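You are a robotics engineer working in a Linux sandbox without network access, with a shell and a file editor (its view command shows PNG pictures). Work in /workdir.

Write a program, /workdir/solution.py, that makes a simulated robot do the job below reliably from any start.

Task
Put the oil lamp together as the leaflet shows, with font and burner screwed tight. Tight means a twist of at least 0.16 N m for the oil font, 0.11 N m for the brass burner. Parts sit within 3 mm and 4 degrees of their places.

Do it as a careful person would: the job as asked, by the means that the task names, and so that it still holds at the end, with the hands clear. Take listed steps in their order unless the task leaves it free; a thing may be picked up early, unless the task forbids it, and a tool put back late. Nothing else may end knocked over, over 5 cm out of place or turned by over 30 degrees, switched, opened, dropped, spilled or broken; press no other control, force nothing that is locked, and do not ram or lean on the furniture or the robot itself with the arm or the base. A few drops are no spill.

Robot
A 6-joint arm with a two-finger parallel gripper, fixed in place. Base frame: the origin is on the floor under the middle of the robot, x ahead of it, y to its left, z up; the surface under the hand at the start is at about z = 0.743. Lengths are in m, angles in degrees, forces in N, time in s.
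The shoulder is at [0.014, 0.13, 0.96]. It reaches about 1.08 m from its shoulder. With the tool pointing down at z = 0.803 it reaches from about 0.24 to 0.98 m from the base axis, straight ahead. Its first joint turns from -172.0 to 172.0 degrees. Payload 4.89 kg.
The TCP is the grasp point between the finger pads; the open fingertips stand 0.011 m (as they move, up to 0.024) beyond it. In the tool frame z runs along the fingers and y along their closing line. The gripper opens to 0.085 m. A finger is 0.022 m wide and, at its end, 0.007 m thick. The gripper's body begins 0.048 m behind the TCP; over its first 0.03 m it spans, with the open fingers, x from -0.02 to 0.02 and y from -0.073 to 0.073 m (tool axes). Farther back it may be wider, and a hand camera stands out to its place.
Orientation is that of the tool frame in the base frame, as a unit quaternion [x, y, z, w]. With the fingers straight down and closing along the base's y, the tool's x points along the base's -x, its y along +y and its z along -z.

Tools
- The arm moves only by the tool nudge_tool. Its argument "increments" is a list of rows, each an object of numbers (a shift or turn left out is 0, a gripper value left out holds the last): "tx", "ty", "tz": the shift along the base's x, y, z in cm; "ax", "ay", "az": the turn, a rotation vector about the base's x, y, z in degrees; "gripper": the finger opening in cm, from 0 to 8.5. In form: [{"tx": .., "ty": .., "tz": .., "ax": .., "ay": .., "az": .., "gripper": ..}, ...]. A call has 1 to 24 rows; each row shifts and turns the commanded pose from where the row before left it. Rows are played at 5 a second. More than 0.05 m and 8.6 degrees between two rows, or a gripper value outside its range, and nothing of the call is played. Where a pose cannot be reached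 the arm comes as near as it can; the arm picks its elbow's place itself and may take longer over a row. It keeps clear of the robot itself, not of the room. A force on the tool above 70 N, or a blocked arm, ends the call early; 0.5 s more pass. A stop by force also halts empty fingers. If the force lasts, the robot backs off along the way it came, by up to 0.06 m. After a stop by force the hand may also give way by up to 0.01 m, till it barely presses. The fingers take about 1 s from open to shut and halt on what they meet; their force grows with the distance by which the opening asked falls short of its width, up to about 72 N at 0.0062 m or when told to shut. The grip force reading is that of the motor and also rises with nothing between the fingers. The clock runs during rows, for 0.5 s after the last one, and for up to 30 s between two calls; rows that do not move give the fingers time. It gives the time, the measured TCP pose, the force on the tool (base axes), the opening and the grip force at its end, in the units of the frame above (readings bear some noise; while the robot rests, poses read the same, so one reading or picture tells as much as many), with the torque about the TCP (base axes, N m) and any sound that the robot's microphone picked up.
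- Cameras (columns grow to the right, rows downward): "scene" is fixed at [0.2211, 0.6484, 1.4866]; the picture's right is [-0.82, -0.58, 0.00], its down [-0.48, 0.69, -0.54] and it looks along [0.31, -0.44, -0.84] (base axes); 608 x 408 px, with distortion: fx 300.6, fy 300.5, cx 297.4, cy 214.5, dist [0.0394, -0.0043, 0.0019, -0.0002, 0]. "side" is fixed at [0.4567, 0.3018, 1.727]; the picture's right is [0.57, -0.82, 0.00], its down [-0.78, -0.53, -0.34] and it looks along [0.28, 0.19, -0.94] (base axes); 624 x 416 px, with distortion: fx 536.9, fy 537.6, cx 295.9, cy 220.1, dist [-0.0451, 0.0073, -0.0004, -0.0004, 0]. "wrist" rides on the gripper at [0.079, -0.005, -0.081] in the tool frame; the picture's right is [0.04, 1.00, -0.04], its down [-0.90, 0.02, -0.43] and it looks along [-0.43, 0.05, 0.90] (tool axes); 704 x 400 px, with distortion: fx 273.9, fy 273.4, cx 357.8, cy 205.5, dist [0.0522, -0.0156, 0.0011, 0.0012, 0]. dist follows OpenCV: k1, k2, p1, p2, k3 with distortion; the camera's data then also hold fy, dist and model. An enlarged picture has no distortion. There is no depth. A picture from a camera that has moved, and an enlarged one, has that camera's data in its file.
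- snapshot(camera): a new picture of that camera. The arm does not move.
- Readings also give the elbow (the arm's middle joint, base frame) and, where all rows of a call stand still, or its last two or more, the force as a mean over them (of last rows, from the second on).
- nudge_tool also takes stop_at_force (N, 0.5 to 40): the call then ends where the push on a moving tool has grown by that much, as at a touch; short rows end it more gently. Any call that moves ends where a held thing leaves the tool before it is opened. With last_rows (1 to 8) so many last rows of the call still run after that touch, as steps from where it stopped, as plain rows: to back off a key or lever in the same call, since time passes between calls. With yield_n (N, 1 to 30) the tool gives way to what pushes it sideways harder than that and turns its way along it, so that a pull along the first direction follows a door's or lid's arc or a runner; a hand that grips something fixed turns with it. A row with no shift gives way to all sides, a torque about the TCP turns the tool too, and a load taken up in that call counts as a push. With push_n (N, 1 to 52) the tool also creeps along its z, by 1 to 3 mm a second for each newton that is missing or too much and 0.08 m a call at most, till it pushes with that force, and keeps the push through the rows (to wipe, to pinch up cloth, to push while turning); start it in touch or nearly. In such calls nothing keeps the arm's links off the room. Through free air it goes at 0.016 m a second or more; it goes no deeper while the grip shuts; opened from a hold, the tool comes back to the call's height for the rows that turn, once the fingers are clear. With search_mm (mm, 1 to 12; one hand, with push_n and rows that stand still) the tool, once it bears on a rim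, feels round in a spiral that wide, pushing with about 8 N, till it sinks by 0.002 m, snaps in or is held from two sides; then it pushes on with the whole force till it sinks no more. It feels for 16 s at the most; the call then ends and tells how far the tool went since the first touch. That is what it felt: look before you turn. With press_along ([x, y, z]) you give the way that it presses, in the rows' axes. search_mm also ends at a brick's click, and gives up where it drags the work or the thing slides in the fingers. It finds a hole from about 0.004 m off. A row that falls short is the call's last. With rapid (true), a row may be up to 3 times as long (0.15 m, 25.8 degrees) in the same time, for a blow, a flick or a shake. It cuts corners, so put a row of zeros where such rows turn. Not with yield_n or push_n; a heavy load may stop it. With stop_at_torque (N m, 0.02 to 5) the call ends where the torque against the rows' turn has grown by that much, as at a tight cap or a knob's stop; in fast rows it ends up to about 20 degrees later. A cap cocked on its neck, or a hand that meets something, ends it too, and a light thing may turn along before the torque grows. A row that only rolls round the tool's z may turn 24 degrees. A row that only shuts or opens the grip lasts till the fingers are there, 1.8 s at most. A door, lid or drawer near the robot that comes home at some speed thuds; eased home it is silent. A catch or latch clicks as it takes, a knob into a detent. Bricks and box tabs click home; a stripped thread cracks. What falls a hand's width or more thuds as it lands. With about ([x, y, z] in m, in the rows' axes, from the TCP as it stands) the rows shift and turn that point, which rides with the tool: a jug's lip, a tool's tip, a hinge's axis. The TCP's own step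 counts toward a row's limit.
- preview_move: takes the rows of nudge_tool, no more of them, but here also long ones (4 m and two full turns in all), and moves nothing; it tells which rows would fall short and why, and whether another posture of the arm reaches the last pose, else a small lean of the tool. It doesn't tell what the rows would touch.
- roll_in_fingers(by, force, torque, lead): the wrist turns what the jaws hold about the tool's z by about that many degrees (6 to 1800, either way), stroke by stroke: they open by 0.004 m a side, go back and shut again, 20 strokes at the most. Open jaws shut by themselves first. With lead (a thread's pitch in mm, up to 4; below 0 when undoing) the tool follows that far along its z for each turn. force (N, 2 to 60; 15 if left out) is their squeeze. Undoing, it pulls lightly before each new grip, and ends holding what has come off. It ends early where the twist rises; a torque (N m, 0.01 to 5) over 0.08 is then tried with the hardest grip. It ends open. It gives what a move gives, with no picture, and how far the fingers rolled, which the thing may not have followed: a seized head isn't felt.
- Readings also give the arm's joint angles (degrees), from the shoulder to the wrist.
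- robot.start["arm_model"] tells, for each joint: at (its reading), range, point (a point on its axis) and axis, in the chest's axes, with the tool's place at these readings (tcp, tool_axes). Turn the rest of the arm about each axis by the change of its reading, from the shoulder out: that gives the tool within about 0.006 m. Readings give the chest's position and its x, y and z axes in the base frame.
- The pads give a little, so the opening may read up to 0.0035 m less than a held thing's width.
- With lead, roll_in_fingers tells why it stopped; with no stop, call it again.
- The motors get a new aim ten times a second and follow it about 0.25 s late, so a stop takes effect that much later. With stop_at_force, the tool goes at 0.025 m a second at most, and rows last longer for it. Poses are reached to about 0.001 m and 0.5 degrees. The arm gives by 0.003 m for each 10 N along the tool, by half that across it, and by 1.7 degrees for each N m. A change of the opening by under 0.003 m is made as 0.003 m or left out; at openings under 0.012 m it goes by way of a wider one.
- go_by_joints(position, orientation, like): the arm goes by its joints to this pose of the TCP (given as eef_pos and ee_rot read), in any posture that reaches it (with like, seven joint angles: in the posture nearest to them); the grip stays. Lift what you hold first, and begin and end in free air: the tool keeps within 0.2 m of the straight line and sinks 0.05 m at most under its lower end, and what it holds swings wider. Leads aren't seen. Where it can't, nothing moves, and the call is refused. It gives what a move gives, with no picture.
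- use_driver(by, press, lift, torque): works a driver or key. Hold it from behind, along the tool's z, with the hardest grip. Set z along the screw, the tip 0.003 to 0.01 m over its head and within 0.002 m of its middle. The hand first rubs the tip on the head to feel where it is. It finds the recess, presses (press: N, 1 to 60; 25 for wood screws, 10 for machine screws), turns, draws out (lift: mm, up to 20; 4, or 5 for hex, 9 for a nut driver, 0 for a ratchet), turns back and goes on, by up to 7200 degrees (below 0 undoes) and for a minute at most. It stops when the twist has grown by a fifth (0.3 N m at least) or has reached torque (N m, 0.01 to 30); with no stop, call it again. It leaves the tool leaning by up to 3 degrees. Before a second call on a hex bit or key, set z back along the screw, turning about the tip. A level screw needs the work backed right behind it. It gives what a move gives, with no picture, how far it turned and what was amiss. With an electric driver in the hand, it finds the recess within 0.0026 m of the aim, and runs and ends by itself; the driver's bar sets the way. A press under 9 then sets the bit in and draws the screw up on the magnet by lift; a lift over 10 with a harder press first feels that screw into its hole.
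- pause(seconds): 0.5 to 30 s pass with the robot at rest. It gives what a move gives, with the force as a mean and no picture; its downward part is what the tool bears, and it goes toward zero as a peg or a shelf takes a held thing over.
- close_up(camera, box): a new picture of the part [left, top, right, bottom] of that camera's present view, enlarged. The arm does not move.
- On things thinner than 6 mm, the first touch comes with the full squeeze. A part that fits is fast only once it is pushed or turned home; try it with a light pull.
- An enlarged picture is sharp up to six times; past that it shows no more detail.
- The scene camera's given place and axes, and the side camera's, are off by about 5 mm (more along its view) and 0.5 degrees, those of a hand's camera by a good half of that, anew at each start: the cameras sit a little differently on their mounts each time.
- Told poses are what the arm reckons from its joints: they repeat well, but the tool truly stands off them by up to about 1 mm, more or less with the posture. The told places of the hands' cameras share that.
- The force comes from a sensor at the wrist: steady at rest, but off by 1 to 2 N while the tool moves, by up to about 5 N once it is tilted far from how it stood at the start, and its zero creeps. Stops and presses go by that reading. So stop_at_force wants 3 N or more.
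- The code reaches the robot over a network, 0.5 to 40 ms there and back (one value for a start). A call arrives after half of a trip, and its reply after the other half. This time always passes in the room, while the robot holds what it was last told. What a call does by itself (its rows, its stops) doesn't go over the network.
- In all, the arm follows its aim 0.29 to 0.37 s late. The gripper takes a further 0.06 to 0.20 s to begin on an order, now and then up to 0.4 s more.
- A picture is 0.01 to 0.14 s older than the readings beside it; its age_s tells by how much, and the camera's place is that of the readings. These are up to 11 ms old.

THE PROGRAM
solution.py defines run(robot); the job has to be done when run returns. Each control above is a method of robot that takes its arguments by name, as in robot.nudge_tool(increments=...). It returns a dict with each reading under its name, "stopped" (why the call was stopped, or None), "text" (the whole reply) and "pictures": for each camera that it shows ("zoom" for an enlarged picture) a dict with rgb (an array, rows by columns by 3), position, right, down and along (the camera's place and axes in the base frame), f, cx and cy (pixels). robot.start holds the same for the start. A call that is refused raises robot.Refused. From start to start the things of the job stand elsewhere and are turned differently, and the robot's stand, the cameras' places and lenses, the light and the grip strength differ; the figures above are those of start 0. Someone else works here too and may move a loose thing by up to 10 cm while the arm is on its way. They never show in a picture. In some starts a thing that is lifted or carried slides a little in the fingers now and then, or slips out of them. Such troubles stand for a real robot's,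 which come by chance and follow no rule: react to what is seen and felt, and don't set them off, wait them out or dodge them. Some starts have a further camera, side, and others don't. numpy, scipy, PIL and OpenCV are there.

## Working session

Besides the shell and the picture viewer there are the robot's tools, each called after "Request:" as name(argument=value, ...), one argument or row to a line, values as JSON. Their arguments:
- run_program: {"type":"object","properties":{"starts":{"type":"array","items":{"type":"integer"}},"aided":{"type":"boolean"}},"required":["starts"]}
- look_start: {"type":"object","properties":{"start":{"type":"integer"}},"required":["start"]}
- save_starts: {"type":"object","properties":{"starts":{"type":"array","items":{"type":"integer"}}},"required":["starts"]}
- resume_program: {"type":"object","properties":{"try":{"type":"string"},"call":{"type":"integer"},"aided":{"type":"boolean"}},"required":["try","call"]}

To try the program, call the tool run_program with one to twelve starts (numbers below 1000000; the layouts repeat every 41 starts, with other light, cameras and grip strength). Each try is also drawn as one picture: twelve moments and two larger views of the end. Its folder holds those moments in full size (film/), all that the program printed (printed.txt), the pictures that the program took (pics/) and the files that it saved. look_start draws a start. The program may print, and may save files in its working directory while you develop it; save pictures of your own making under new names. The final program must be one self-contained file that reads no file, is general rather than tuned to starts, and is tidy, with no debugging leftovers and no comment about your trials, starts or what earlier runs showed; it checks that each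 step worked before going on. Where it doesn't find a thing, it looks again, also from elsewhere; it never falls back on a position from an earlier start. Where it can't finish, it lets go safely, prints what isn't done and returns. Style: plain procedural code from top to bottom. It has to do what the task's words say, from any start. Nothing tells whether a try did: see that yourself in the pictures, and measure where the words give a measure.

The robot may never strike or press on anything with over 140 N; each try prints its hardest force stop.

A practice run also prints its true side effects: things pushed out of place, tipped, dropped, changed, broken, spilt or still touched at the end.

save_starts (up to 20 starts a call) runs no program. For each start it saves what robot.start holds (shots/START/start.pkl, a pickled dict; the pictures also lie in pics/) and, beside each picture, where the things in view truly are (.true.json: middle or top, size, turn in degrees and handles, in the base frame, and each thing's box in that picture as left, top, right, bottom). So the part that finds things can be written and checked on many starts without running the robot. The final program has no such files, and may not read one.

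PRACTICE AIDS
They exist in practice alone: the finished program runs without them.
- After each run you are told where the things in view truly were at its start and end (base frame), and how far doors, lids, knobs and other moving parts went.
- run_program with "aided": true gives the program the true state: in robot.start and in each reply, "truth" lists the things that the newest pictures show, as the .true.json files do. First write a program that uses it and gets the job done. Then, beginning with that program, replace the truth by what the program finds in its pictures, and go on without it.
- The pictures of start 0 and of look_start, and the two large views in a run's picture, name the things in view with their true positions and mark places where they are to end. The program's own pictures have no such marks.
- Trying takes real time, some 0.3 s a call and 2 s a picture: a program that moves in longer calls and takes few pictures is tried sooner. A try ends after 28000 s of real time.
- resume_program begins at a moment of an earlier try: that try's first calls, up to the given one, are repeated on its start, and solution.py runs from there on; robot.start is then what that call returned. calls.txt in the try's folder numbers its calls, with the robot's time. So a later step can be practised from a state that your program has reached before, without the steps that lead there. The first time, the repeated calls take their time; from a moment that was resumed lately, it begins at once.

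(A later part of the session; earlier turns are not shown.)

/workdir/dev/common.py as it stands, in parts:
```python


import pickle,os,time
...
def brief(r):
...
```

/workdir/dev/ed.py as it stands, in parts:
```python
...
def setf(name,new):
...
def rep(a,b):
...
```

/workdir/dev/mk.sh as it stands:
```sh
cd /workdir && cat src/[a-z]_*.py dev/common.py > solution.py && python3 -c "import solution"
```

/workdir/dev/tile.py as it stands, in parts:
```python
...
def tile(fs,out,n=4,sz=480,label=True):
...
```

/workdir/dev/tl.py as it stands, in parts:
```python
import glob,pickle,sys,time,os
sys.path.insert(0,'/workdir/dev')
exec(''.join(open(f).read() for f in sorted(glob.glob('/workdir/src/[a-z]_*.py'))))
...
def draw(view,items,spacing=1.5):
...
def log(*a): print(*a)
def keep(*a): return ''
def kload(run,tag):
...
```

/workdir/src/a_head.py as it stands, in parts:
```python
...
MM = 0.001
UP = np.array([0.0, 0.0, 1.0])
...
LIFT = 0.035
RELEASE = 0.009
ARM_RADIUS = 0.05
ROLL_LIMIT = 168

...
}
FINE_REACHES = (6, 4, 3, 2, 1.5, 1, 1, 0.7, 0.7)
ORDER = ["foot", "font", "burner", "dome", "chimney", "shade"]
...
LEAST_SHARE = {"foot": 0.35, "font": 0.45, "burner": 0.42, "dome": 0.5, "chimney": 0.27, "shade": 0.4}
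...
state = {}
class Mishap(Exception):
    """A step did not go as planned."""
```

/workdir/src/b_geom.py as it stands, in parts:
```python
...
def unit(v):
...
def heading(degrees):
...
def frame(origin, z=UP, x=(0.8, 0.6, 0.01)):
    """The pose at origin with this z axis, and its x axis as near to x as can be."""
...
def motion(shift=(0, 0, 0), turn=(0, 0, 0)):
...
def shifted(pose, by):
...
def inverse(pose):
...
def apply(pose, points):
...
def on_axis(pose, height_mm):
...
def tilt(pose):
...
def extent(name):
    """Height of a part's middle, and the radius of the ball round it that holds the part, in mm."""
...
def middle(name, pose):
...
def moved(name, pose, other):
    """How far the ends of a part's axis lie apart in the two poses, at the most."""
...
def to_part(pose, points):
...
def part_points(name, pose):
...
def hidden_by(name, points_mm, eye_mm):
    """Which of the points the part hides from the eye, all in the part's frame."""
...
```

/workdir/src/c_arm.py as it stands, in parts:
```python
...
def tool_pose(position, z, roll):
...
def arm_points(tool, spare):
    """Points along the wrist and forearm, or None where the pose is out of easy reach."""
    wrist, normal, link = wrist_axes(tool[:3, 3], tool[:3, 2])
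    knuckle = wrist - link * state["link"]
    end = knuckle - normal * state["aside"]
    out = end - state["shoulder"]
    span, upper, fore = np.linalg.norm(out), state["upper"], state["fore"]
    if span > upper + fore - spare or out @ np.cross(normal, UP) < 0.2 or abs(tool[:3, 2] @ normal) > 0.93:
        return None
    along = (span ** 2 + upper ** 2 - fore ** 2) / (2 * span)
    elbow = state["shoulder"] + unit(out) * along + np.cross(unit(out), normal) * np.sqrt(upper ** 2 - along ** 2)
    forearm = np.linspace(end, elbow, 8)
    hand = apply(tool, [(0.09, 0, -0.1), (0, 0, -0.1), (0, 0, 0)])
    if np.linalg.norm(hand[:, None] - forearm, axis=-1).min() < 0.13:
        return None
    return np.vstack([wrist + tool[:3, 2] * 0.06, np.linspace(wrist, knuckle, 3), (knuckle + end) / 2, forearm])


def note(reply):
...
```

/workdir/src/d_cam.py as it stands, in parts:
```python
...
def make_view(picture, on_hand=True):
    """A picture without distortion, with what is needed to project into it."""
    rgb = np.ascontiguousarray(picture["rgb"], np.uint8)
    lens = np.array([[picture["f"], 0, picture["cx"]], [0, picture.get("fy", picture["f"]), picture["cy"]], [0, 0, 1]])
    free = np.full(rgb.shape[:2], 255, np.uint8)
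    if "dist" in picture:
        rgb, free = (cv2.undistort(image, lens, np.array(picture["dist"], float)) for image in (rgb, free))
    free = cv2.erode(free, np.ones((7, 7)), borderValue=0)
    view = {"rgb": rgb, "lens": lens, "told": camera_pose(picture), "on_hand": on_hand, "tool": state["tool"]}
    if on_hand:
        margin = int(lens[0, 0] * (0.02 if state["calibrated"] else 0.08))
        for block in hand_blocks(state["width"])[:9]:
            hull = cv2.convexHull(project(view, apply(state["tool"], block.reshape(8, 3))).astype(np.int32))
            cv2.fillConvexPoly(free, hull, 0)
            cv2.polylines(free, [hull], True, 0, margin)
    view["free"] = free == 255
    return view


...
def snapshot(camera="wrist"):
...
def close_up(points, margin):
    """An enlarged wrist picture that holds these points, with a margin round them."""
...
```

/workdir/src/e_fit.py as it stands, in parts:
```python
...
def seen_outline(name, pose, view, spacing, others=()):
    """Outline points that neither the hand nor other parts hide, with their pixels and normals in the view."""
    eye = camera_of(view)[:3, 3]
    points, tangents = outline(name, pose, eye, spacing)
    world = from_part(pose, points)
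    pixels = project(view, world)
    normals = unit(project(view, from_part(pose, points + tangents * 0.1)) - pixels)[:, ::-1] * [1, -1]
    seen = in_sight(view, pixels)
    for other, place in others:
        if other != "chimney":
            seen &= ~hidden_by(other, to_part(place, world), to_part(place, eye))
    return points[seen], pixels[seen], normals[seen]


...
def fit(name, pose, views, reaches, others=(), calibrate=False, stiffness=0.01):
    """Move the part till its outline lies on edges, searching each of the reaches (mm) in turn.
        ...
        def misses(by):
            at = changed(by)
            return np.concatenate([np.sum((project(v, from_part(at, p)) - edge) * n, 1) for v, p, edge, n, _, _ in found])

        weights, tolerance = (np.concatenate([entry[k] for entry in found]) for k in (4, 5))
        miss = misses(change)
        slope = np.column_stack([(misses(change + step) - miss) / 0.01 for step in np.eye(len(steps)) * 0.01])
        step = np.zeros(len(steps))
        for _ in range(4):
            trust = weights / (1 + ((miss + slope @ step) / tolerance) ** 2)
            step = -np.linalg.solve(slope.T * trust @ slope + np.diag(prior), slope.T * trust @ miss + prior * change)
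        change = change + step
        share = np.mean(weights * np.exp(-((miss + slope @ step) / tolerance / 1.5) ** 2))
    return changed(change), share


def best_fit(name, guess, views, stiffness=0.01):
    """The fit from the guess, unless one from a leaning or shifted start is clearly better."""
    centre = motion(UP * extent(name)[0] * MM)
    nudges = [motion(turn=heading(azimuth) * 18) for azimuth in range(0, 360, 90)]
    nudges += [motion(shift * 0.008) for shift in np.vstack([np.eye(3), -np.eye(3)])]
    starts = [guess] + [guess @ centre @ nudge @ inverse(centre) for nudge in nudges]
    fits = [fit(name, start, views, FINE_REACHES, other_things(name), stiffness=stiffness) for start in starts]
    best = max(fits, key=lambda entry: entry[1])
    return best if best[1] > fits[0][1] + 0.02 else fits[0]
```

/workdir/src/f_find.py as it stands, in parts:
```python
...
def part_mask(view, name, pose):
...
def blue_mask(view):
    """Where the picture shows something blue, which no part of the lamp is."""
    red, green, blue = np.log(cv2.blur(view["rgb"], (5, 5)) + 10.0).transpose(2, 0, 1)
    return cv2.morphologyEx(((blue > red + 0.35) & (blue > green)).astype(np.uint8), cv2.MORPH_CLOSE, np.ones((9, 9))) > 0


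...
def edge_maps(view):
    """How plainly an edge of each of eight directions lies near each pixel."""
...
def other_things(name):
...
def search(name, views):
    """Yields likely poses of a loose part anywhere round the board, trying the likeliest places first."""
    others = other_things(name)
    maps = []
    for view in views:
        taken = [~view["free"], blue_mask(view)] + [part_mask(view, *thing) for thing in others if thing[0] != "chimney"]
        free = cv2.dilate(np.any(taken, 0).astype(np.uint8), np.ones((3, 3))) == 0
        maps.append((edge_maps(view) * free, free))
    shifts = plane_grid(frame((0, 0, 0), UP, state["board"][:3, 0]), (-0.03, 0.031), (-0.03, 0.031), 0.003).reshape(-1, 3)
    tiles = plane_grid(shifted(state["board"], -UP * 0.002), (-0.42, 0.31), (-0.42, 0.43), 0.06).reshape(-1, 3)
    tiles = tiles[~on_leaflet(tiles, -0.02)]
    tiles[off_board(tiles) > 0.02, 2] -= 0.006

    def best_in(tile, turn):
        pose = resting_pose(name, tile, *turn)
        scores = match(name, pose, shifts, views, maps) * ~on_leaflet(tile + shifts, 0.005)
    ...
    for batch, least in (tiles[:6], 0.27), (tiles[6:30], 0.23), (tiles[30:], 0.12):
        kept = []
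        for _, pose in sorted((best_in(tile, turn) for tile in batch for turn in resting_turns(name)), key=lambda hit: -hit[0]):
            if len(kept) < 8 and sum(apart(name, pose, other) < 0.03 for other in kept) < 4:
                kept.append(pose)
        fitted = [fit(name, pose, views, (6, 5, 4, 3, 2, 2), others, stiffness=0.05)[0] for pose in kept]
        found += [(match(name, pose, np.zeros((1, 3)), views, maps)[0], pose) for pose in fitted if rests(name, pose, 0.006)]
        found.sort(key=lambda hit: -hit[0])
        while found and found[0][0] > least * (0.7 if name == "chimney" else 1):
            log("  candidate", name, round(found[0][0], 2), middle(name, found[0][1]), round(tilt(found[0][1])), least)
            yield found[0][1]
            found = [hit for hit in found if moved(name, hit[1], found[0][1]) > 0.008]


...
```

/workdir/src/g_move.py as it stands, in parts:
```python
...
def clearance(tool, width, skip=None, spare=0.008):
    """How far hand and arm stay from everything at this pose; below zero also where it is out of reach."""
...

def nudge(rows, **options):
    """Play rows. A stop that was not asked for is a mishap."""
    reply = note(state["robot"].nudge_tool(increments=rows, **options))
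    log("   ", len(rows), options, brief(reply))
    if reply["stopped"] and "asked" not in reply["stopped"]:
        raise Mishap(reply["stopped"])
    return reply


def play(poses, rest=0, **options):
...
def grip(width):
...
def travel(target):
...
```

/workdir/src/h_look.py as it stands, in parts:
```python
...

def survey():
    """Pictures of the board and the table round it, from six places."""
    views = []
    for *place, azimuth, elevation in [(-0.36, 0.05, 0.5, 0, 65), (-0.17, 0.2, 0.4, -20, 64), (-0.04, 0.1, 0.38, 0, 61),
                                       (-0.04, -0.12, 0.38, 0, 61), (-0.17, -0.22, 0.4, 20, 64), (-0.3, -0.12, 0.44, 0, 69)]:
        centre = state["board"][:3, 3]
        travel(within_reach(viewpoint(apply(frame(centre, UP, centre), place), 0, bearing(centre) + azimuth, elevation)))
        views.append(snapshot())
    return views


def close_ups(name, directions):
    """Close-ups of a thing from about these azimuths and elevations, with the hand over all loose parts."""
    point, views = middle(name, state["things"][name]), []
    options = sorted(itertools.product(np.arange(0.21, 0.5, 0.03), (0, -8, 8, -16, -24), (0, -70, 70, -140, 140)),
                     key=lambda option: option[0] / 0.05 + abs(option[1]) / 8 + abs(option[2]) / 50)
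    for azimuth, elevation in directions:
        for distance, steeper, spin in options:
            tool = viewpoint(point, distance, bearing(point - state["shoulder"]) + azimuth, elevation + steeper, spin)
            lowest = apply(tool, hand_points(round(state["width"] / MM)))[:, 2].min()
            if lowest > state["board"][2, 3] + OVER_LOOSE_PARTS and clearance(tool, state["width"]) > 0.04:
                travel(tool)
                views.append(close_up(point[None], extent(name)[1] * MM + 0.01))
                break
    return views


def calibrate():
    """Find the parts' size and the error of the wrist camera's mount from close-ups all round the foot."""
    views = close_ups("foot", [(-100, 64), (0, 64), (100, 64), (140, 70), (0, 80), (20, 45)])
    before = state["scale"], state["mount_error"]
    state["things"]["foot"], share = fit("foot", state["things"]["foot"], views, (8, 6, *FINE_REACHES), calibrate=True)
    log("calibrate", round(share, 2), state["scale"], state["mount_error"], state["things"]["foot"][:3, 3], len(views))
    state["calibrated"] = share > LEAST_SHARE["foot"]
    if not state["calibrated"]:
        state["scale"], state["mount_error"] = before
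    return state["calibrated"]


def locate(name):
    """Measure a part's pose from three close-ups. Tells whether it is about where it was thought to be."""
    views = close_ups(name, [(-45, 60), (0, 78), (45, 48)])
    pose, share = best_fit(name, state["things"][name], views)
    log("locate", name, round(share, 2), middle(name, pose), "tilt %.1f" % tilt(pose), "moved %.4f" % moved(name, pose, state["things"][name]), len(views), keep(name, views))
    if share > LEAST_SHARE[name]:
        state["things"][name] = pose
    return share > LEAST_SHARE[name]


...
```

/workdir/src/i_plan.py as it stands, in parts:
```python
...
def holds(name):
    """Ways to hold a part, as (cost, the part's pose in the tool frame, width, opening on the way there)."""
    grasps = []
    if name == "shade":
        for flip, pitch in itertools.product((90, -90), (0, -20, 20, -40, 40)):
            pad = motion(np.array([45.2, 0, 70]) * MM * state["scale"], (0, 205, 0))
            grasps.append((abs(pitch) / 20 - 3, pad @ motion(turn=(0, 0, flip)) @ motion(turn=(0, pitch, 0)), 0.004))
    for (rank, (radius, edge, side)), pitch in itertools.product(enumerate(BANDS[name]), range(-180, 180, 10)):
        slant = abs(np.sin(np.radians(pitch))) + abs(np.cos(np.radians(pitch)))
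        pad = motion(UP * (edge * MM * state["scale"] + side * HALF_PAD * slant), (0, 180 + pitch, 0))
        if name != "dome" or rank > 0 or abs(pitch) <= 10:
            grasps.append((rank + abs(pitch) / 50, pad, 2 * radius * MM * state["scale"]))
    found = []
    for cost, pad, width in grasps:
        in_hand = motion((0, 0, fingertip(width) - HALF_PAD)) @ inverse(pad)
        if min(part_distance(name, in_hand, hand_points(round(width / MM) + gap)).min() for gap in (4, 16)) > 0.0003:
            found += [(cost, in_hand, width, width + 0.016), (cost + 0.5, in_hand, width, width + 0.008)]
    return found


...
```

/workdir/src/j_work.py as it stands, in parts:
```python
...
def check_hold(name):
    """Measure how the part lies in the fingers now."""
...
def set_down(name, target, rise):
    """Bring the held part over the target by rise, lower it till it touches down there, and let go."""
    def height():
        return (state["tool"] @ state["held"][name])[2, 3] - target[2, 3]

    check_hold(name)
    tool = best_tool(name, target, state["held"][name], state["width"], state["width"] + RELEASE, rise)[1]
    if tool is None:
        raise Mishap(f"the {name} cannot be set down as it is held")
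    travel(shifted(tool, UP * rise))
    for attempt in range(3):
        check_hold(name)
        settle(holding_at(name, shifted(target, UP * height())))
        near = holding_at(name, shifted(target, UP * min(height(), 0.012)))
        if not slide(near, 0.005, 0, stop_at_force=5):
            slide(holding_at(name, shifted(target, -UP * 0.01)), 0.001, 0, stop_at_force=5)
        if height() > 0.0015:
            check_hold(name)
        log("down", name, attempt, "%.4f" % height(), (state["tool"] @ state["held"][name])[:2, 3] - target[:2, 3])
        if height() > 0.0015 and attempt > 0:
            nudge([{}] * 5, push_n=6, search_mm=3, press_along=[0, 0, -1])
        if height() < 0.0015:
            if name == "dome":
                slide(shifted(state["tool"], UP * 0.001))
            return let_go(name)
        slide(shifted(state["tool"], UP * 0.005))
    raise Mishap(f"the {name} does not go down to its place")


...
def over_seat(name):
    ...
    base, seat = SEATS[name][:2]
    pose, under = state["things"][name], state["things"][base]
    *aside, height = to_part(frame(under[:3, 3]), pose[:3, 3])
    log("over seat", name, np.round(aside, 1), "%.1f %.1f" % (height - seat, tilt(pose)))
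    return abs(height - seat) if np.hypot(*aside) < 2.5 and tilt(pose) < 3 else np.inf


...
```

```bash
cd /workdir && python3 - <<'EOF'
import sys; sys.path.insert(0,'/workdir/dev')
from ed import *
rep('np.array([45.2, 0, 70]) * MM * state["scale"], (0, 205, 0)','np.array([45.9, 0, 70.5]) * MM * state["scale"], (0, 206, 0)')
rep('for gap in (4, 16)','for gap in (5, 16)')
rep('.min() < 0.13:','.min() < 0.11 + min(2.5 * spare, 0.02):')
rep('''        taken = [~view["free"], blue_mask(view)] + [part_mask(view, *thing) for thing in others if thing[0] != "chimney"]
        free = cv2.dilate(np.any(taken, 0).astype(np.uint8), np.ones((3, 3))) == 0
        maps.append((edge_maps(view) * free, free))''','''        taken = [~view["free"]] + [part_mask(view, *thing) for thing in others if thing[0] != "chimney"]
        free = cv2.dilate(np.any(taken, 0).astype(np.uint8), np.ones((3, 3))) == 0
        maps.append((edge_maps(view) * (free & ~blue_mask(view)), free))''')
rep('''    return cv2.morphologyEx(((blue > red + 0.35) & (blue > green)).astype(np.uint8), cv2.MORPH_CLOSE, np.ones((9, 9))) > 0''',
'''    mask = cv2.erode(((blue > red + 0.35) & (blue > green)).astype(np.uint8), np.ones((5, 5)))
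    return cv2.dilate(mask, np.ones((21, 21))) > 0''')
setf('best_fit','''
def best_fit(name, guess, views, stiffness=0.01):
    """The fit close to the guess, unless a wider search or one from a leaning or shifted start is clearly better."""
    centre = motion(UP * extent(name)[0] * MM)
    nudges = [motion()] + [motion(turn=heading(azimuth) * 18) for azimuth in range(0, 360, 90)]
    nudges += [motion(shift * 0.008) for shift in np.vstack([np.eye(3), -np.eye(3)])]
    options = {"others": other_things(name), "stiffness": stiffness}
    close = fit(name, guess, views, FINE_REACHES[-5:], **options)
    wide = max((fit(name, guess @ centre @ nudge @ inverse(centre), views, FINE_REACHES, **options) for nudge in nudges),
               key=lambda entry: entry[1])
    return wide if wide[1] > close[1] + 0.03 else close
''')
EOF
cat > /tmp/r.py <<'EOF'
exec(open('/workdir/dev/tl.py').read())
ims=[]
for s in (0,1,2,4,5,9,21):
    run=f'015_start{s}'; first=None
    for l in open(f'runs/{run}/log.txt'):
        if l.startswith('plan chimney'): first=None
        if l.startswith('glance chimney'):
            n,V=kload(run,l.split()[-1][1:])
            if not state['held']: continue
            g=state['tool']@(state['held'][n] if first is None else first)
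            p,sh=best_fit(n,g,V,0.3); h=inverse(state['tool'])@p
            if first is None: first=h
            elif s in (4,21): ims.append(draw(V[0],[(n,p)],4))
            print(s,l.split()[-1],l.split()[2],l.split()[4],'->',round(sh,2),'%.4f'%moved(n,p,g),h[:3,2:].T.ravel())
        if l.startswith('locate chimney') :
            n,V=kload(run,l.split()[-1][1:]); g=state['things'][n]
            if g[2,3]>0.85: p,sh=best_fit(n,g,V); print(s,'seat',round(sh,2),to_part(frame(state['things']['burner'][:3,3]),np.array([p[:3,3],on_axis(p,126)])).round(1).ravel())
tile(ims[:3]+ims[-1:],'/tmp/a.png',4,480)
EOF
python3 /tmp/r.py
```

```text
0 k028 0.58 0.0033 -> 0.58 0.0033 [-0.1516 -0.0148 -0.9883  0.0157  0.0014  0.1185]
0 k029 0.52 0.0005 -> 0.52 0.0005 [-0.1528 -0.015  -0.9881  0.0156  0.0013  0.1189]
0 seat 0.46 [ -0.7  -0.7  46.   -0.4  -0.5 172. ]
1 k047 0.6 0.0007 -> 0.59 0.0007 [-0.0028 -0.0042 -1.      0.0007  0.0002  0.1189]
1 k048 0.57 0.0004 -> 0.56 0.0004 [-0.0023 -0.0061 -1.      0.0004  0.0004  0.1192]
1 seat 0.45 [  0.   -0.2  45.1  -0.1  -0.2 171.1]
2 k028 0.68 0.0017 -> 0.68 0.0017 [-0.1793 -0.0017 -0.9838  0.0192  0.0004  0.1175]
2 k029 0.59 0.0002 -> 0.59 0.0002 [-0.1804 -0.0004 -0.9836  0.0194  0.0003  0.1175]
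2 seat 0.51 [ -0.7   0.4  46.3  -0.8   0.4 172.3]
4 k049 0.56 0.0009 -> 0.56 0.0009 [ 0.0005  0.005  -1.      0.     -0.0006  0.1183]
4 k050 0.38 0.0032 -> 0.53 0.0005 [-0.0014  0.004  -1.      0.0003 -0.0001  0.1183]
4 k051 0.39 0.0037 -> 0.54 0.0017 [-0.0205  0.0091 -0.9997  0.0017 -0.0007  0.1183]
4 k052 0.4 0.0007 -> 0.55 0.0019 [-0.0212  0.008  -0.9997  0.0019 -0.0008  0.1184]
4 k053 0.4 0.0042 -> 0.54 0.0062 [-0.0655  0.0181 -0.9977  0.006  -0.0018  0.1184]
4 k054 0.37 0.0026 -> 0.54 0.0073 [-0.075   0.0165 -0.997   0.0073 -0.0018  0.1182]
4 k055 0.42 0.0010 -> 0.33 0.0091 [-0.0233 -0.0097 -0.9997  0.009  -0.0006  0.1197]
4 k062 0.57 0.0007 -> 0.57 0.0007 [ 0.0066  0.0054 -1.      0.     -0.0004  0.1181]
4 k063 0.41 0.0032 -> 0.55 0.0004 [ 0.0046  0.0065 -1.      0.0001 -0.0008  0.1182]
4 k064 0.42 0.0023 -> 0.55 0.0006 [ 0.0052  0.0049 -1.     -0.0004 -0.0004  0.1184]
4 k065 0.41 0.0004 -> 0.53 0.0004 [ 0.0041  0.004  -1.      0.     -0.      0.1183]
4 k066 0.48 0.0020 -> 0.53 0.0028 [-0.0263  0.0045 -0.9996  0.0027 -0.0003  0.1189]
4 seat 0.36 [ -2.   -0.9  45.5   0.6   0.8 171.4]
5 k026 0.65 0.0010 -> 0.65 0.0010 [-0.0019  0.0004 -1.     -0.0002  0.0001  0.1126]
5 k027 0.46 0.0017 -> 0.59 0.0006 [-0.0008  0.0022 -1.     -0.0006 -0.0002  0.1129]
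5 seat 0.44 [ -0.7   0.1  45.6  -0.6   0.1 171.6]
5 seat 0.49 [ -0.8   0.3  45.6  -0.8   0.2 171.6]
5 seat 0.48 [ -0.7   0.3  45.6  -0.8   0.2 171.6]
5 seat 0.44 [ -0.5   0.2  45.3  -0.7   0.1 171.3]
9 k028 0.68 0.0005 -> 0.68 0.0005 [-0.0012 -0.008  -1.     -0.0001  0.0006  0.1128]
9 k029 0.42 0.0022 -> 0.54 0.0004 [-0.0016 -0.0092 -1.      0.0002  0.0006  0.1125]
9 k030 0.43 0.0017 -> 0.57 0.0005 [-0.0061 -0.0075 -1.      0.0003  0.0005  0.1125]
9 k031 0.44 0.0043 -> 0.56 0.0008 [-0.0062 -0.0073 -1.      0.0006  0.0007  0.1128]
9 seat 0.51 [ -0.   -0.   45.1  -0.1  -0.2 171.1]
9 seat 0.49 [ -0.   -0.2  44.8   0.1  -0.3 170.8]
9 seat 0.43 [ -1.4  -0.3  44.9   0.1  -0.1 170.9]
9 seat 0.42 [ -1.4  -0.3  44.8   0.1  -0.2 170.8]
21 k029 0.51 0.0006 -> 0.51 0.0006 [ 1.     -0.0031 -0.0017 -0.1047  0.0001  0.0125]
21 k030 0.7 0.0012 -> 0.7 0.0008 [ 1.     -0.002  -0.0003 -0.1053  0.0001  0.0127]
21 k031 0.66 0.0006 -> 0.66 0.0005 [ 1.     -0.0007 -0.0003 -0.105  -0.0002  0.0127]
21 k032 0.68 0.0003 -> 0.68 0.0003 [ 1.     -0.0011 -0.0009 -0.1048 -0.0001  0.0126]
21 k033 0.66 0.0002 -> 0.66 0.0003 [ 1.     -0.002  -0.0005 -0.1049  0.      0.0125]
21 seat 0.46 [ -0.2   1.4  45.4  -0.    1.4 171.4]
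```

View /tmp/a.png

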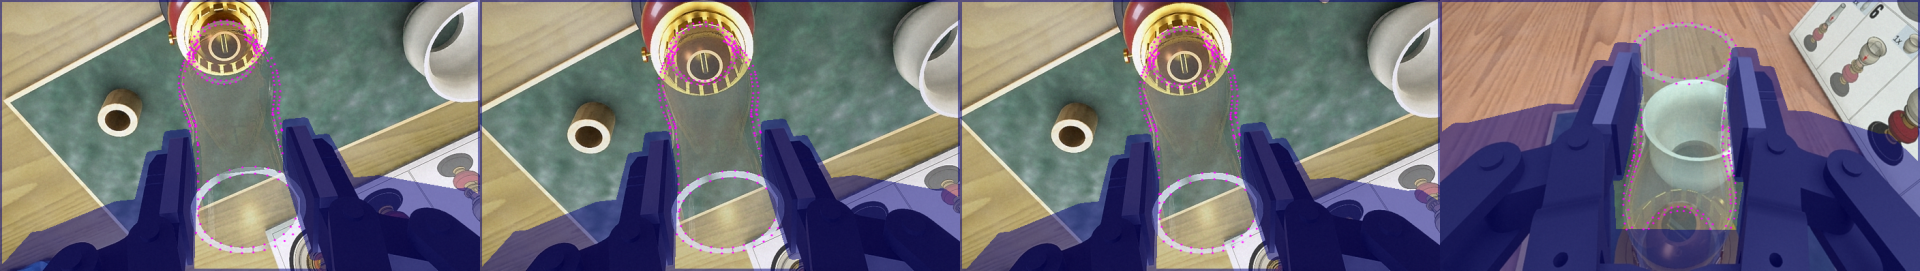

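```bash
cd /workdir && python3 - <<'EOF'
import sys; sys.path.insert(0,'/workdir/dev')
from ed import *
setf('best_fit','''
def best_fit(name, guess, views, stiffness=0.01):
    """The fit close to the guess, unless one from a leaning or shifted start is clearly better."""
    def fit_from(nudge, reaches):
        centre = motion(UP * extent(name)[0] * MM)
        return fit(name, guess @ centre @ nudge @ inverse(centre), views, reaches, other_things(name), stiffness=stiffness)

    ways = np.vstack([np.zeros(3), np.eye(3), -np.eye(3)])
    fits = [fit_from(motion(way * 0.003), FINE_REACHES[3:]) for way in ways]
    fits += [fit_from(motion(way * 0.008), FINE_REACHES) for way in ways]
    fits += [fit_from(motion(turn=heading(azimuth) * 18), FINE_REACHES) for azimuth in range(0, 360, 90)]
    best = max(fits, key=lambda entry: entry[1])
    return best if best[1] > fits[0][1] + 0.02 else fits[0]
''')
rep('FINE_REACHES = (6, 4, 3, 2, 1.5, 1, 1, 0.7, 0.7)','FINE_REACHES = (6, 4, 2.5, 1.5, 1.5, 1, 1, 0.7, 0.7)')
rep('''        if other != "chimney":
            seen &= ~hidden_by(other, to_part(place, world), to_part(place, eye))
''','''        beyond = (world - eye) * 2 if (name, other) == ("chimney", "burner") else 0
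        if other != "chimney":
            seen &= ~hidden_by(other, to_part(place, world + beyond), to_part(place, eye))
''')
rep('''    """Outline points that neither the hand nor other parts hide, with their pixels and normals in the view."""''','''    """Outline points that neither the hand nor other parts hide, with their pixels and normals in the view.

    The glass chimney hides nothing, and its faint edges are lost in front of the burner."""''')
EOF
cat > /tmp/r.py <<'EOF'
exec(open('/workdir/dev/tl.py').read())
rng=np.random.default_rng(0)
for s,k in ((0,29),(1,48),(2,29),(4,50),(4,63),(5,27),(9,29),(9,31),(21,30)):
    n,V=kload(f'015_start{s}',k); t0=time.time(); g=state['tool']@state['held'][n]; p,sh=best_fit(n,g,V,0.3); o=f'{s} {k} {sh:.2f} {moved(n,p,g)*1e3:.1f} {time.time()-t0:.1f}s:'
    for i in range(6):
        d=motion((rng.uniform(-.004,.004),0,rng.uniform(-.008,.008)),(0,rng.uniform(-4,4),0))
        q,s2=best_fit(n,state['tool']@d@inverse(state['tool'])@p,V,0.3); o+=f' {s2:.2f}/{moved(n,p,q)*1e3:.1f}'
    print(o)
EOF
python3 /tmp/r.py
```

```text
0 29 0.53 0.5 0.5s: 0.52/0.4 0.38/3.6 0.53/0.1 0.32/4.8 0.36/7.3 0.53/0.3
1 48 0.60 0.4 0.5s: 0.59/0.2 0.59/0.3 0.43/4.1 0.45/2.1 0.60/0.1 0.59/0.5
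2 29 0.64 0.2 0.5s: 0.49/5.9 0.64/0.1 0.64/0.2 0.48/3.4 0.44/3.3 0.63/0.1
4 50 0.56 0.6 0.5s: 0.48/7.8 0.56/0.3 0.53/0.6 0.48/6.8 0.56/0.1 0.47/5.0
4 63 0.58 0.4 0.5s: 0.43/2.8 0.46/5.8 0.44/8.3 0.44/3.2 0.46/5.6 0.46/5.9
5 27 0.65 0.6 0.6s: 0.65/0.1 0.49/7.6 0.46/5.3 0.65/0.3 0.61/0.8 0.48/7.3
9 29 0.58 0.4 0.5s: 0.57/0.5 0.54/0.8 0.38/6.8 0.58/0.1 0.43/5.3 0.58/0.0
9 31 0.59 1.7 0.6s: 0.57/0.4 0.58/1.0 0.58/0.2 0.59/0.1 0.58/0.2 0.58/1.2
21 30 0.70 0.8 0.5s: 0.69/0.5 0.70/0.4 0.53/2.9 0.70/0.2 0.70/0.1 0.69/0.6
```

```bash
cd /workdir && python3 - <<'EOF'
import sys; sys.path.insert(0,'/workdir/dev')
from ed import *
setf('best_fit','''
def best_fit(name, guess, views, stiffness=0.01):
    """The fit close to the guess, unless fits from shifted or leaning starts lead to a clearly better one."""
    def fits_round(pose, shift, lean, reaches):
        centre = motion(UP * extent(name)[0] * MM)
        nudges = [motion(way * shift) for way in np.vstack([np.zeros(3), np.eye(3), -np.eye(3)])]
        nudges += [motion(turn=heading(azimuth) * lean) for azimuth in range(0, 360, 90)]
        return [fit(name, pose @ centre @ nudge @ inverse(centre), views, reaches, other_things(name), stiffness=stiffness)
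                for nudge in nudges]

    fits = fits_round(guess, 0.003, 3, FINE_REACHES[3:]) + fits_round(guess, 0.008, 18, FINE_REACHES)
    for shift, lean in (0.005, 4), (0.0025, 2), (0.004, 3):
        fits += fits_round(max(fits, key=lambda entry: entry[1])[0], shift, lean, FINE_REACHES[3:])
    best = max(fits, key=lambda entry: entry[1])
    return best if best[1] > fits[0][1] + 0.03 else fits[0]
''')
EOF
python3 /tmp/r.py
```

```text
0 29 0.53 0.5 1.5s: 0.53/0.0 0.53/0.1 0.53/0.1 0.53/0.0 0.36/7.0 0.53/0.1
1 48 0.60 0.4 1.4s: 0.60/0.0 0.59/0.3 0.60/0.0 0.50/2.8 0.60/0.0 0.60/0.0
2 29 0.64 0.2 1.5s: 0.49/5.9 0.64/0.1 0.64/0.2 0.64/0.0 0.47/4.0 0.64/0.0
4 50 0.56 0.6 1.4s: 0.48/7.2 0.57/0.0 0.57/0.0 0.56/0.0 0.57/0.0 0.49/5.0
4 63 0.58 0.4 1.5s: 0.44/3.1 0.46/5.8 0.45/8.2 0.44/3.2 0.46/5.7 0.46/5.7
5 27 0.65 0.6 1.6s: 0.65/0.1 0.49/7.8 0.47/5.3 0.65/0.0 0.65/0.0 0.49/7.7
9 29 0.58 0.4 1.7s: 0.57/0.5 0.58/0.0 0.44/5.2 0.58/0.0 0.44/5.2 0.58/0.0
9 31 0.59 1.7 1.7s: 0.58/0.6 0.58/1.0 0.58/0.6 0.59/0.1 0.59/0.3 0.58/0.7
21 30 0.70 0.8 1.8s: 0.70/0.1 0.71/0.1 0.71/0.1 0.70/0.2 0.71/0.1 0.71/0.1
```

```bash
cd /workdir && cat > /tmp/r2.py <<'EOF'
exec(open('/workdir/dev/tl.py').read())
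rng=np.random.default_rng(0); ims=[]
for s,k in ((4,63),(5,27)):
    n,V=kload(f'015_start{s}',k); g=state['tool']@state['held'][n]; p,sh=best_fit(n,g,V,0.3); T=inverse(state['tool'])
    ims.append(V[0]['rgb'][:,200:520,::-1])
    ims.append(draw(V[0],[(n,p)],4)[:,200:520])
    for i in range(6):
        d=motion((rng.uniform(-.004,.004),0,rng.uniform(-.008,.008)),(0,rng.uniform(-4,4),0))
        q,s2=best_fit(n,state['tool']@d@T@p,V,0.3)
        if moved(n,p,q)>0.003: print(s2,[(apply(T,on_axis(q,h))-apply(T,on_axis(p,h))) for h in (0,126)]); w=q
    ims.append(draw(V[0],[(n,w)],4)[:,200:520])
tile(ims,'/tmp/a.png',3,700)
EOF
python3 /tmp/r2.py
```

```text
0.43391454661245676 [array([ 0.0044, -0.0004,  0.0034]), array([-0.0023,  0.    ,  0.0036])]
0.46100747949387194 [array([ 0.0051, -0.0004,  0.0024]), array([-0.0014,  0.    ,  0.0025])]
0.46526659251701924 [array([ 0.0053, -0.0004,  0.0022]), array([-0.0013, -0.    ,  0.0023])]
0.4929512805575895 [array([ 0.0073,  0.0009, -0.0026]), array([ 0.0027,  0.0003, -0.0026])]
```

View /tmp/a.png

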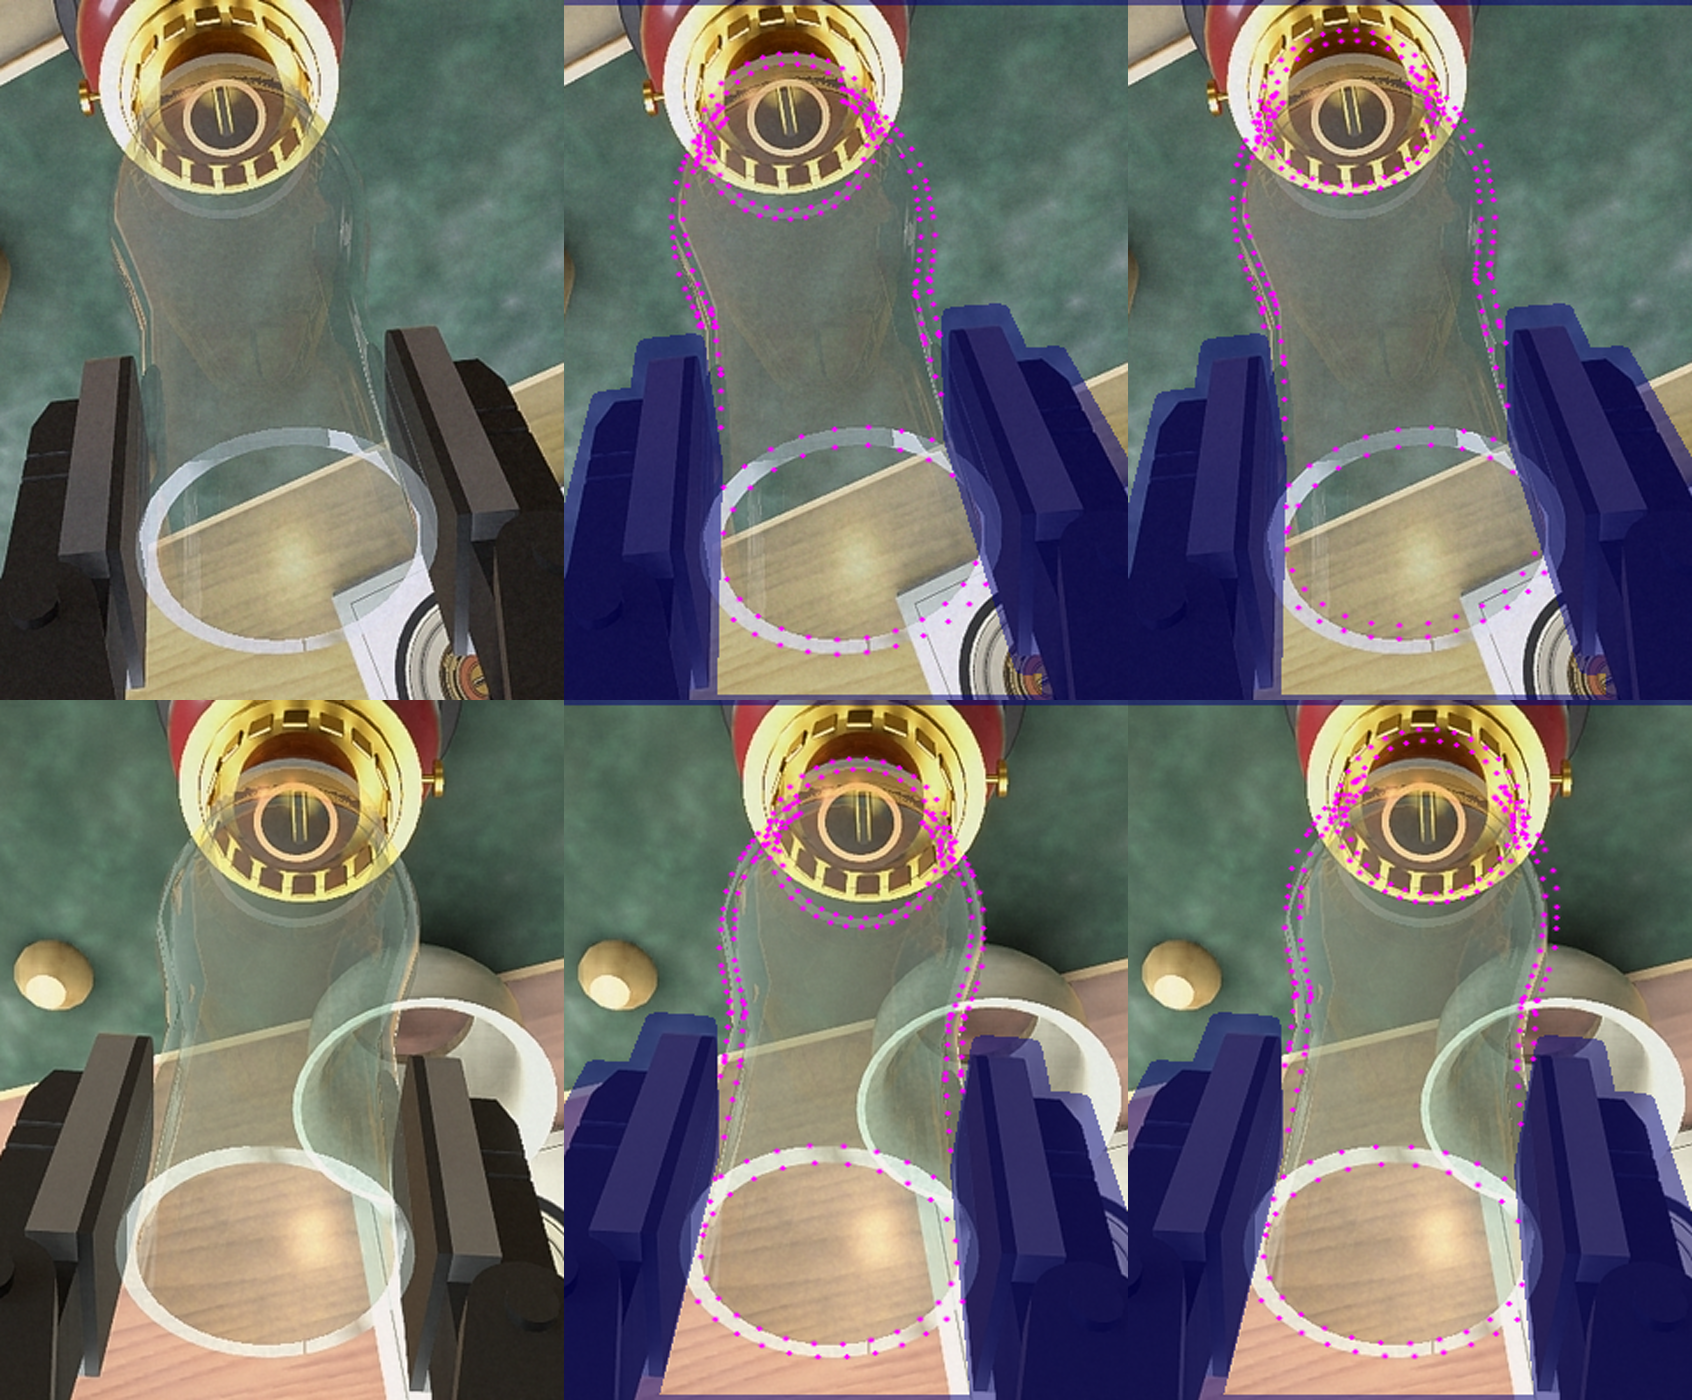

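```bash
cd /workdir && python3 - <<'EOF'
import sys; sys.path.insert(0,'/workdir/dev')
from ed import *
rep('''        beyond = (world - eye) * 2 if (name, other) == ("chimney", "burner") else 0
        if other != "chimney":
            seen &= ~hidden_by(other, to_part(place, world + beyond), to_part(place, eye))
''','''        if other != "chimney":
            seen &= ~hidden_by(other, to_part(place, world), to_part(place, eye))
        if (name, other) == ("chimney", "burner"):
            seen &= np.linalg.norm(np.cross(unit(world - eye), on_axis(place, 49) - eye), axis=1) > 0.033 * state["scale"]
''')
rep('''    for shift, lean in (0.005, 4), (0.0025, 2), (0.004, 3):
''','''    fits += [fit_from(shifted(guess, -UP * drop), FINE_REACHES[3:]) for drop in np.arange(0.005, 0.018, 0.002)]
    for shift, lean in (0.005, 4), (0.0025, 2):
''')
rep('''        return [fit(name, pose @ centre @ nudge @ inverse(centre), views, reaches, other_things(name), stiffness=stiffness)
                for nudge in nudges]
''','''        return [fit_from(pose @ centre @ change @ inverse(centre), reaches) for change in changes]
''')
rep('''        nudges = [motion(way''','''        changes = [motion(way''')
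rep('''        nudges += [''','''        changes += [''')
rep('''    def fits_round(''','''    def fit_from(pose, reaches):
        return fit(name, pose, views, reaches, other_things(name), stiffness=stiffness)

    def fits_round(''')
rep('unless fits from shifted or leaning starts','unless fits from shifted, leaning or sunken starts')
rep('def close_ups(name, directions):','def close_ups(name, directions, nearest=0.21):')
rep('np.arange(0.21, 0.5, 0.03)','np.arange(nearest, 0.52, 0.03)')
setf('calibrate','''
def calibrate():
    """Find the parts' size and the error of the wrist camera's mount from near and far close-ups all round the foot."""
    views = close_ups("foot", [(-100, 64), (0, 64), (100, 64)]) + close_ups("foot", [(70, 65), (0, 45), (-50, 60)], 0.42)
    before = state["scale"], state["mount_error"]
    foot, share = fit("foot", state["things"]["foot"], views, (8, 6, *FINE_REACHES), calibrate=True)
    log("calibrate", round(share, 2), state["scale"], state["mount_error"], foot[:3, 3], len(views))
    if share < LEAST_SHARE["foot"]:
        state["scale"], state["mount_error"] = before
        return False
    state["calibrated"] = True
    grip(0.05)
    for roll in 120, 0, -120:
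        tool = tool_pose(on_axis(foot, 115), -UP, roll)
        if clearance(tool, state["width"]) > 0.02:
            travel(tool)
            views.append(close_up(part_points("foot", foot), 0.008))
    state["things"]["foot"] = fit("foot", foot, views, FINE_REACHES[2:], calibrate=True)[0]
    log("calibrate", state["scale"], state["mount_error"], state["things"]["foot"][:3, 3], len(views), keep("foot", views))
    return True
''')
setf('nudge','''
def nudge(rows, **options):
    """Play rows. Any stop but a touch that was being felt for is a mishap."""
    reply = note(state["robot"].nudge_tool(increments=rows, **options))
    log("   ", len(rows), options, brief(reply))
    if reply["stopped"] and "asked" not in reply["stopped"] and "search_mm" not in options:
        raise Mishap(f"the move was {reply['stopped'].split(';')[0]}")
    return reply
''')
rep('''        if height() > 0.0015:
            check_hold(name)''','''        if height() > SHORTFALL:
            check_hold(name)''')
rep('height() > 0.0015 and attempt','height() > SHORTFALL and attempt')
rep('if height() < 0.0015:','if height() <= SHORTFALL:')
rep('RELEASE = 0.009\n','RELEASE = 0.009\nSHORTFALL = 0.002\n')
rep('''    *aside, height = to_part(frame(under[:3, 3]), pose[:3, 3])
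''','''    *aside, height = to_part(frame(under[:3, 3]), middle(name, pose)) - UP * extent(name)[0]
''')
rep('np.hypot(*aside) < 2.5 and tilt(pose) < 3','np.hypot(*aside) < 2.8 and tilt(pose) < 3.5')
rep('''def survey():
    """Pictures of the board and the table round it, from six places."""
    views = []
''','''def survey():
    """Pictures of the board and the table round it, from six places."""
    views = []
''')
rep('''        views.append(snapshot())
''','''        if state["width"] < 0.08:
            grip(0.085)
        views.append(snapshot())
''')
rep('    for _ in range(4):\n        try:','    for _ in range(7):\n        try:')
EOF
python3 /tmp/r.py; sh dev/mk.sh; python3 - <<'EOF'
exec(open('/workdir/dev/tl.py').read())
for s in (3,4,26):
    kload(f'015_start{s}',1); V=kload(f'015_start{s}',1)[1]; kload(f'015_start{s}',6); state['things'].pop('chimney',0); t0=time.time(); next(search('chimney',V)); print(time.time()-t0)
EOF
```

```text
0 29 0.56 0.5 1.1s: 0.56/0.1 0.56/0.1 0.56/0.0 0.56/0.0 0.55/0.1 0.56/0.0
1 48 0.60 0.4 1.0s: 0.59/0.0 0.58/0.3 0.59/0.1 0.60/0.0 0.59/0.0 0.59/0.0
2 29 0.66 0.3 1.0s: 0.66/0.0 0.66/0.2 0.66/0.2 0.64/0.5 0.66/0.0 0.66/0.0
4 50 0.55 0.6 1.0s: 0.55/0.0 0.55/0.1 0.55/0.1 0.55/0.2 0.54/0.0 0.55/0.0
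4 63 0.59 0.4 1.0s: 0.59/0.0 0.47/6.8 0.48/2.9 0.59/0.0 0.59/0.0 0.47/6.5
5 27 0.64 0.7 1.0s: 0.65/0.1 0.64/0.0 0.64/0.0 0.65/0.1 0.65/0.1 0.65/0.1
9 29 0.56 0.4 1.0s: 0.55/0.5 0.56/0.0 0.56/0.0 0.56/0.1 0.56/0.1 0.56/0.1
9 31 0.59 1.7 1.2s: 0.59/0.7 0.59/1.1 0.59/0.2 0.59/0.4 0.59/0.7 0.60/0.9
21 30 0.70 0.8 1.0s: 0.70/0.1 0.70/0.1 0.70/0.1 0.70/0.2 0.70/0.1 0.70/0.1
  candidate chimney 0.17 [0.5237 0.4739 0.8097] 1 0.23
10.247766733169556
  candidate chimney 0.16 [0.6326 0.5646 0.8175] 0 0.12
48.514588832855225
  candidate chimney 0.2 [0.819  0.5275 0.7525] 96 0.27
3.930905818939209
```

```bash
cd /workdir && python3 - <<'EOF'
import sys; sys.path.insert(0,'/workdir/dev')
from ed import *
rep('(0.7 if name == "chimney" else 1)','(0.55 if name == "chimney" else 1)')
EOF
sh dev/mk.sh
cat > dev/sum.py <<'EOF'
import sys,glob,re
for d in sorted(glob.glob(f'/workdir/runs/{sys.argv[1]}_start*'),key=lambda d:int(d.split('start')[1])):
    L=open(d+'/log.txt').read().split('\n'); sh={}; gl={}; o=[]
    for l in L:
        w=l.split()
        if l.startswith('locate'): sh.setdefault(w[1],[]).append(float(w[2]))
        if l.startswith('glance'): gl.setdefault(w[1],[]).append((float(w[2]),float(w[4])))
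        if l.startswith('down'): o.append(f"{w[1][:2]}{float(w[3])*1e3:.1f}")
        if l.startswith('stage'): o.append('STAGE')
        if l.startswith('MISHAP'): o.append('M!')
        if 'TIGHT' in l: o.append('TR%.0f/%.0f'%(float(w[2])*1e3,float(w[3])*1e3))
        if 'reach' in l: o.append('REACH')
        if re.search('thud|crack|click|sound|heard',l): o.append('SOUND')
    print(d.split('start')[1],' '.join(o),'| loc',*[f"{min(v)*100:.0f}" for n,v in sh.items()],'| gl',*[f"{min(a for a,b in v)*100:.0f}/{max(b for a,b in v)*1e3:.1f}" for n,v in gl.items()])
EOF
```

```text
(no output)
```

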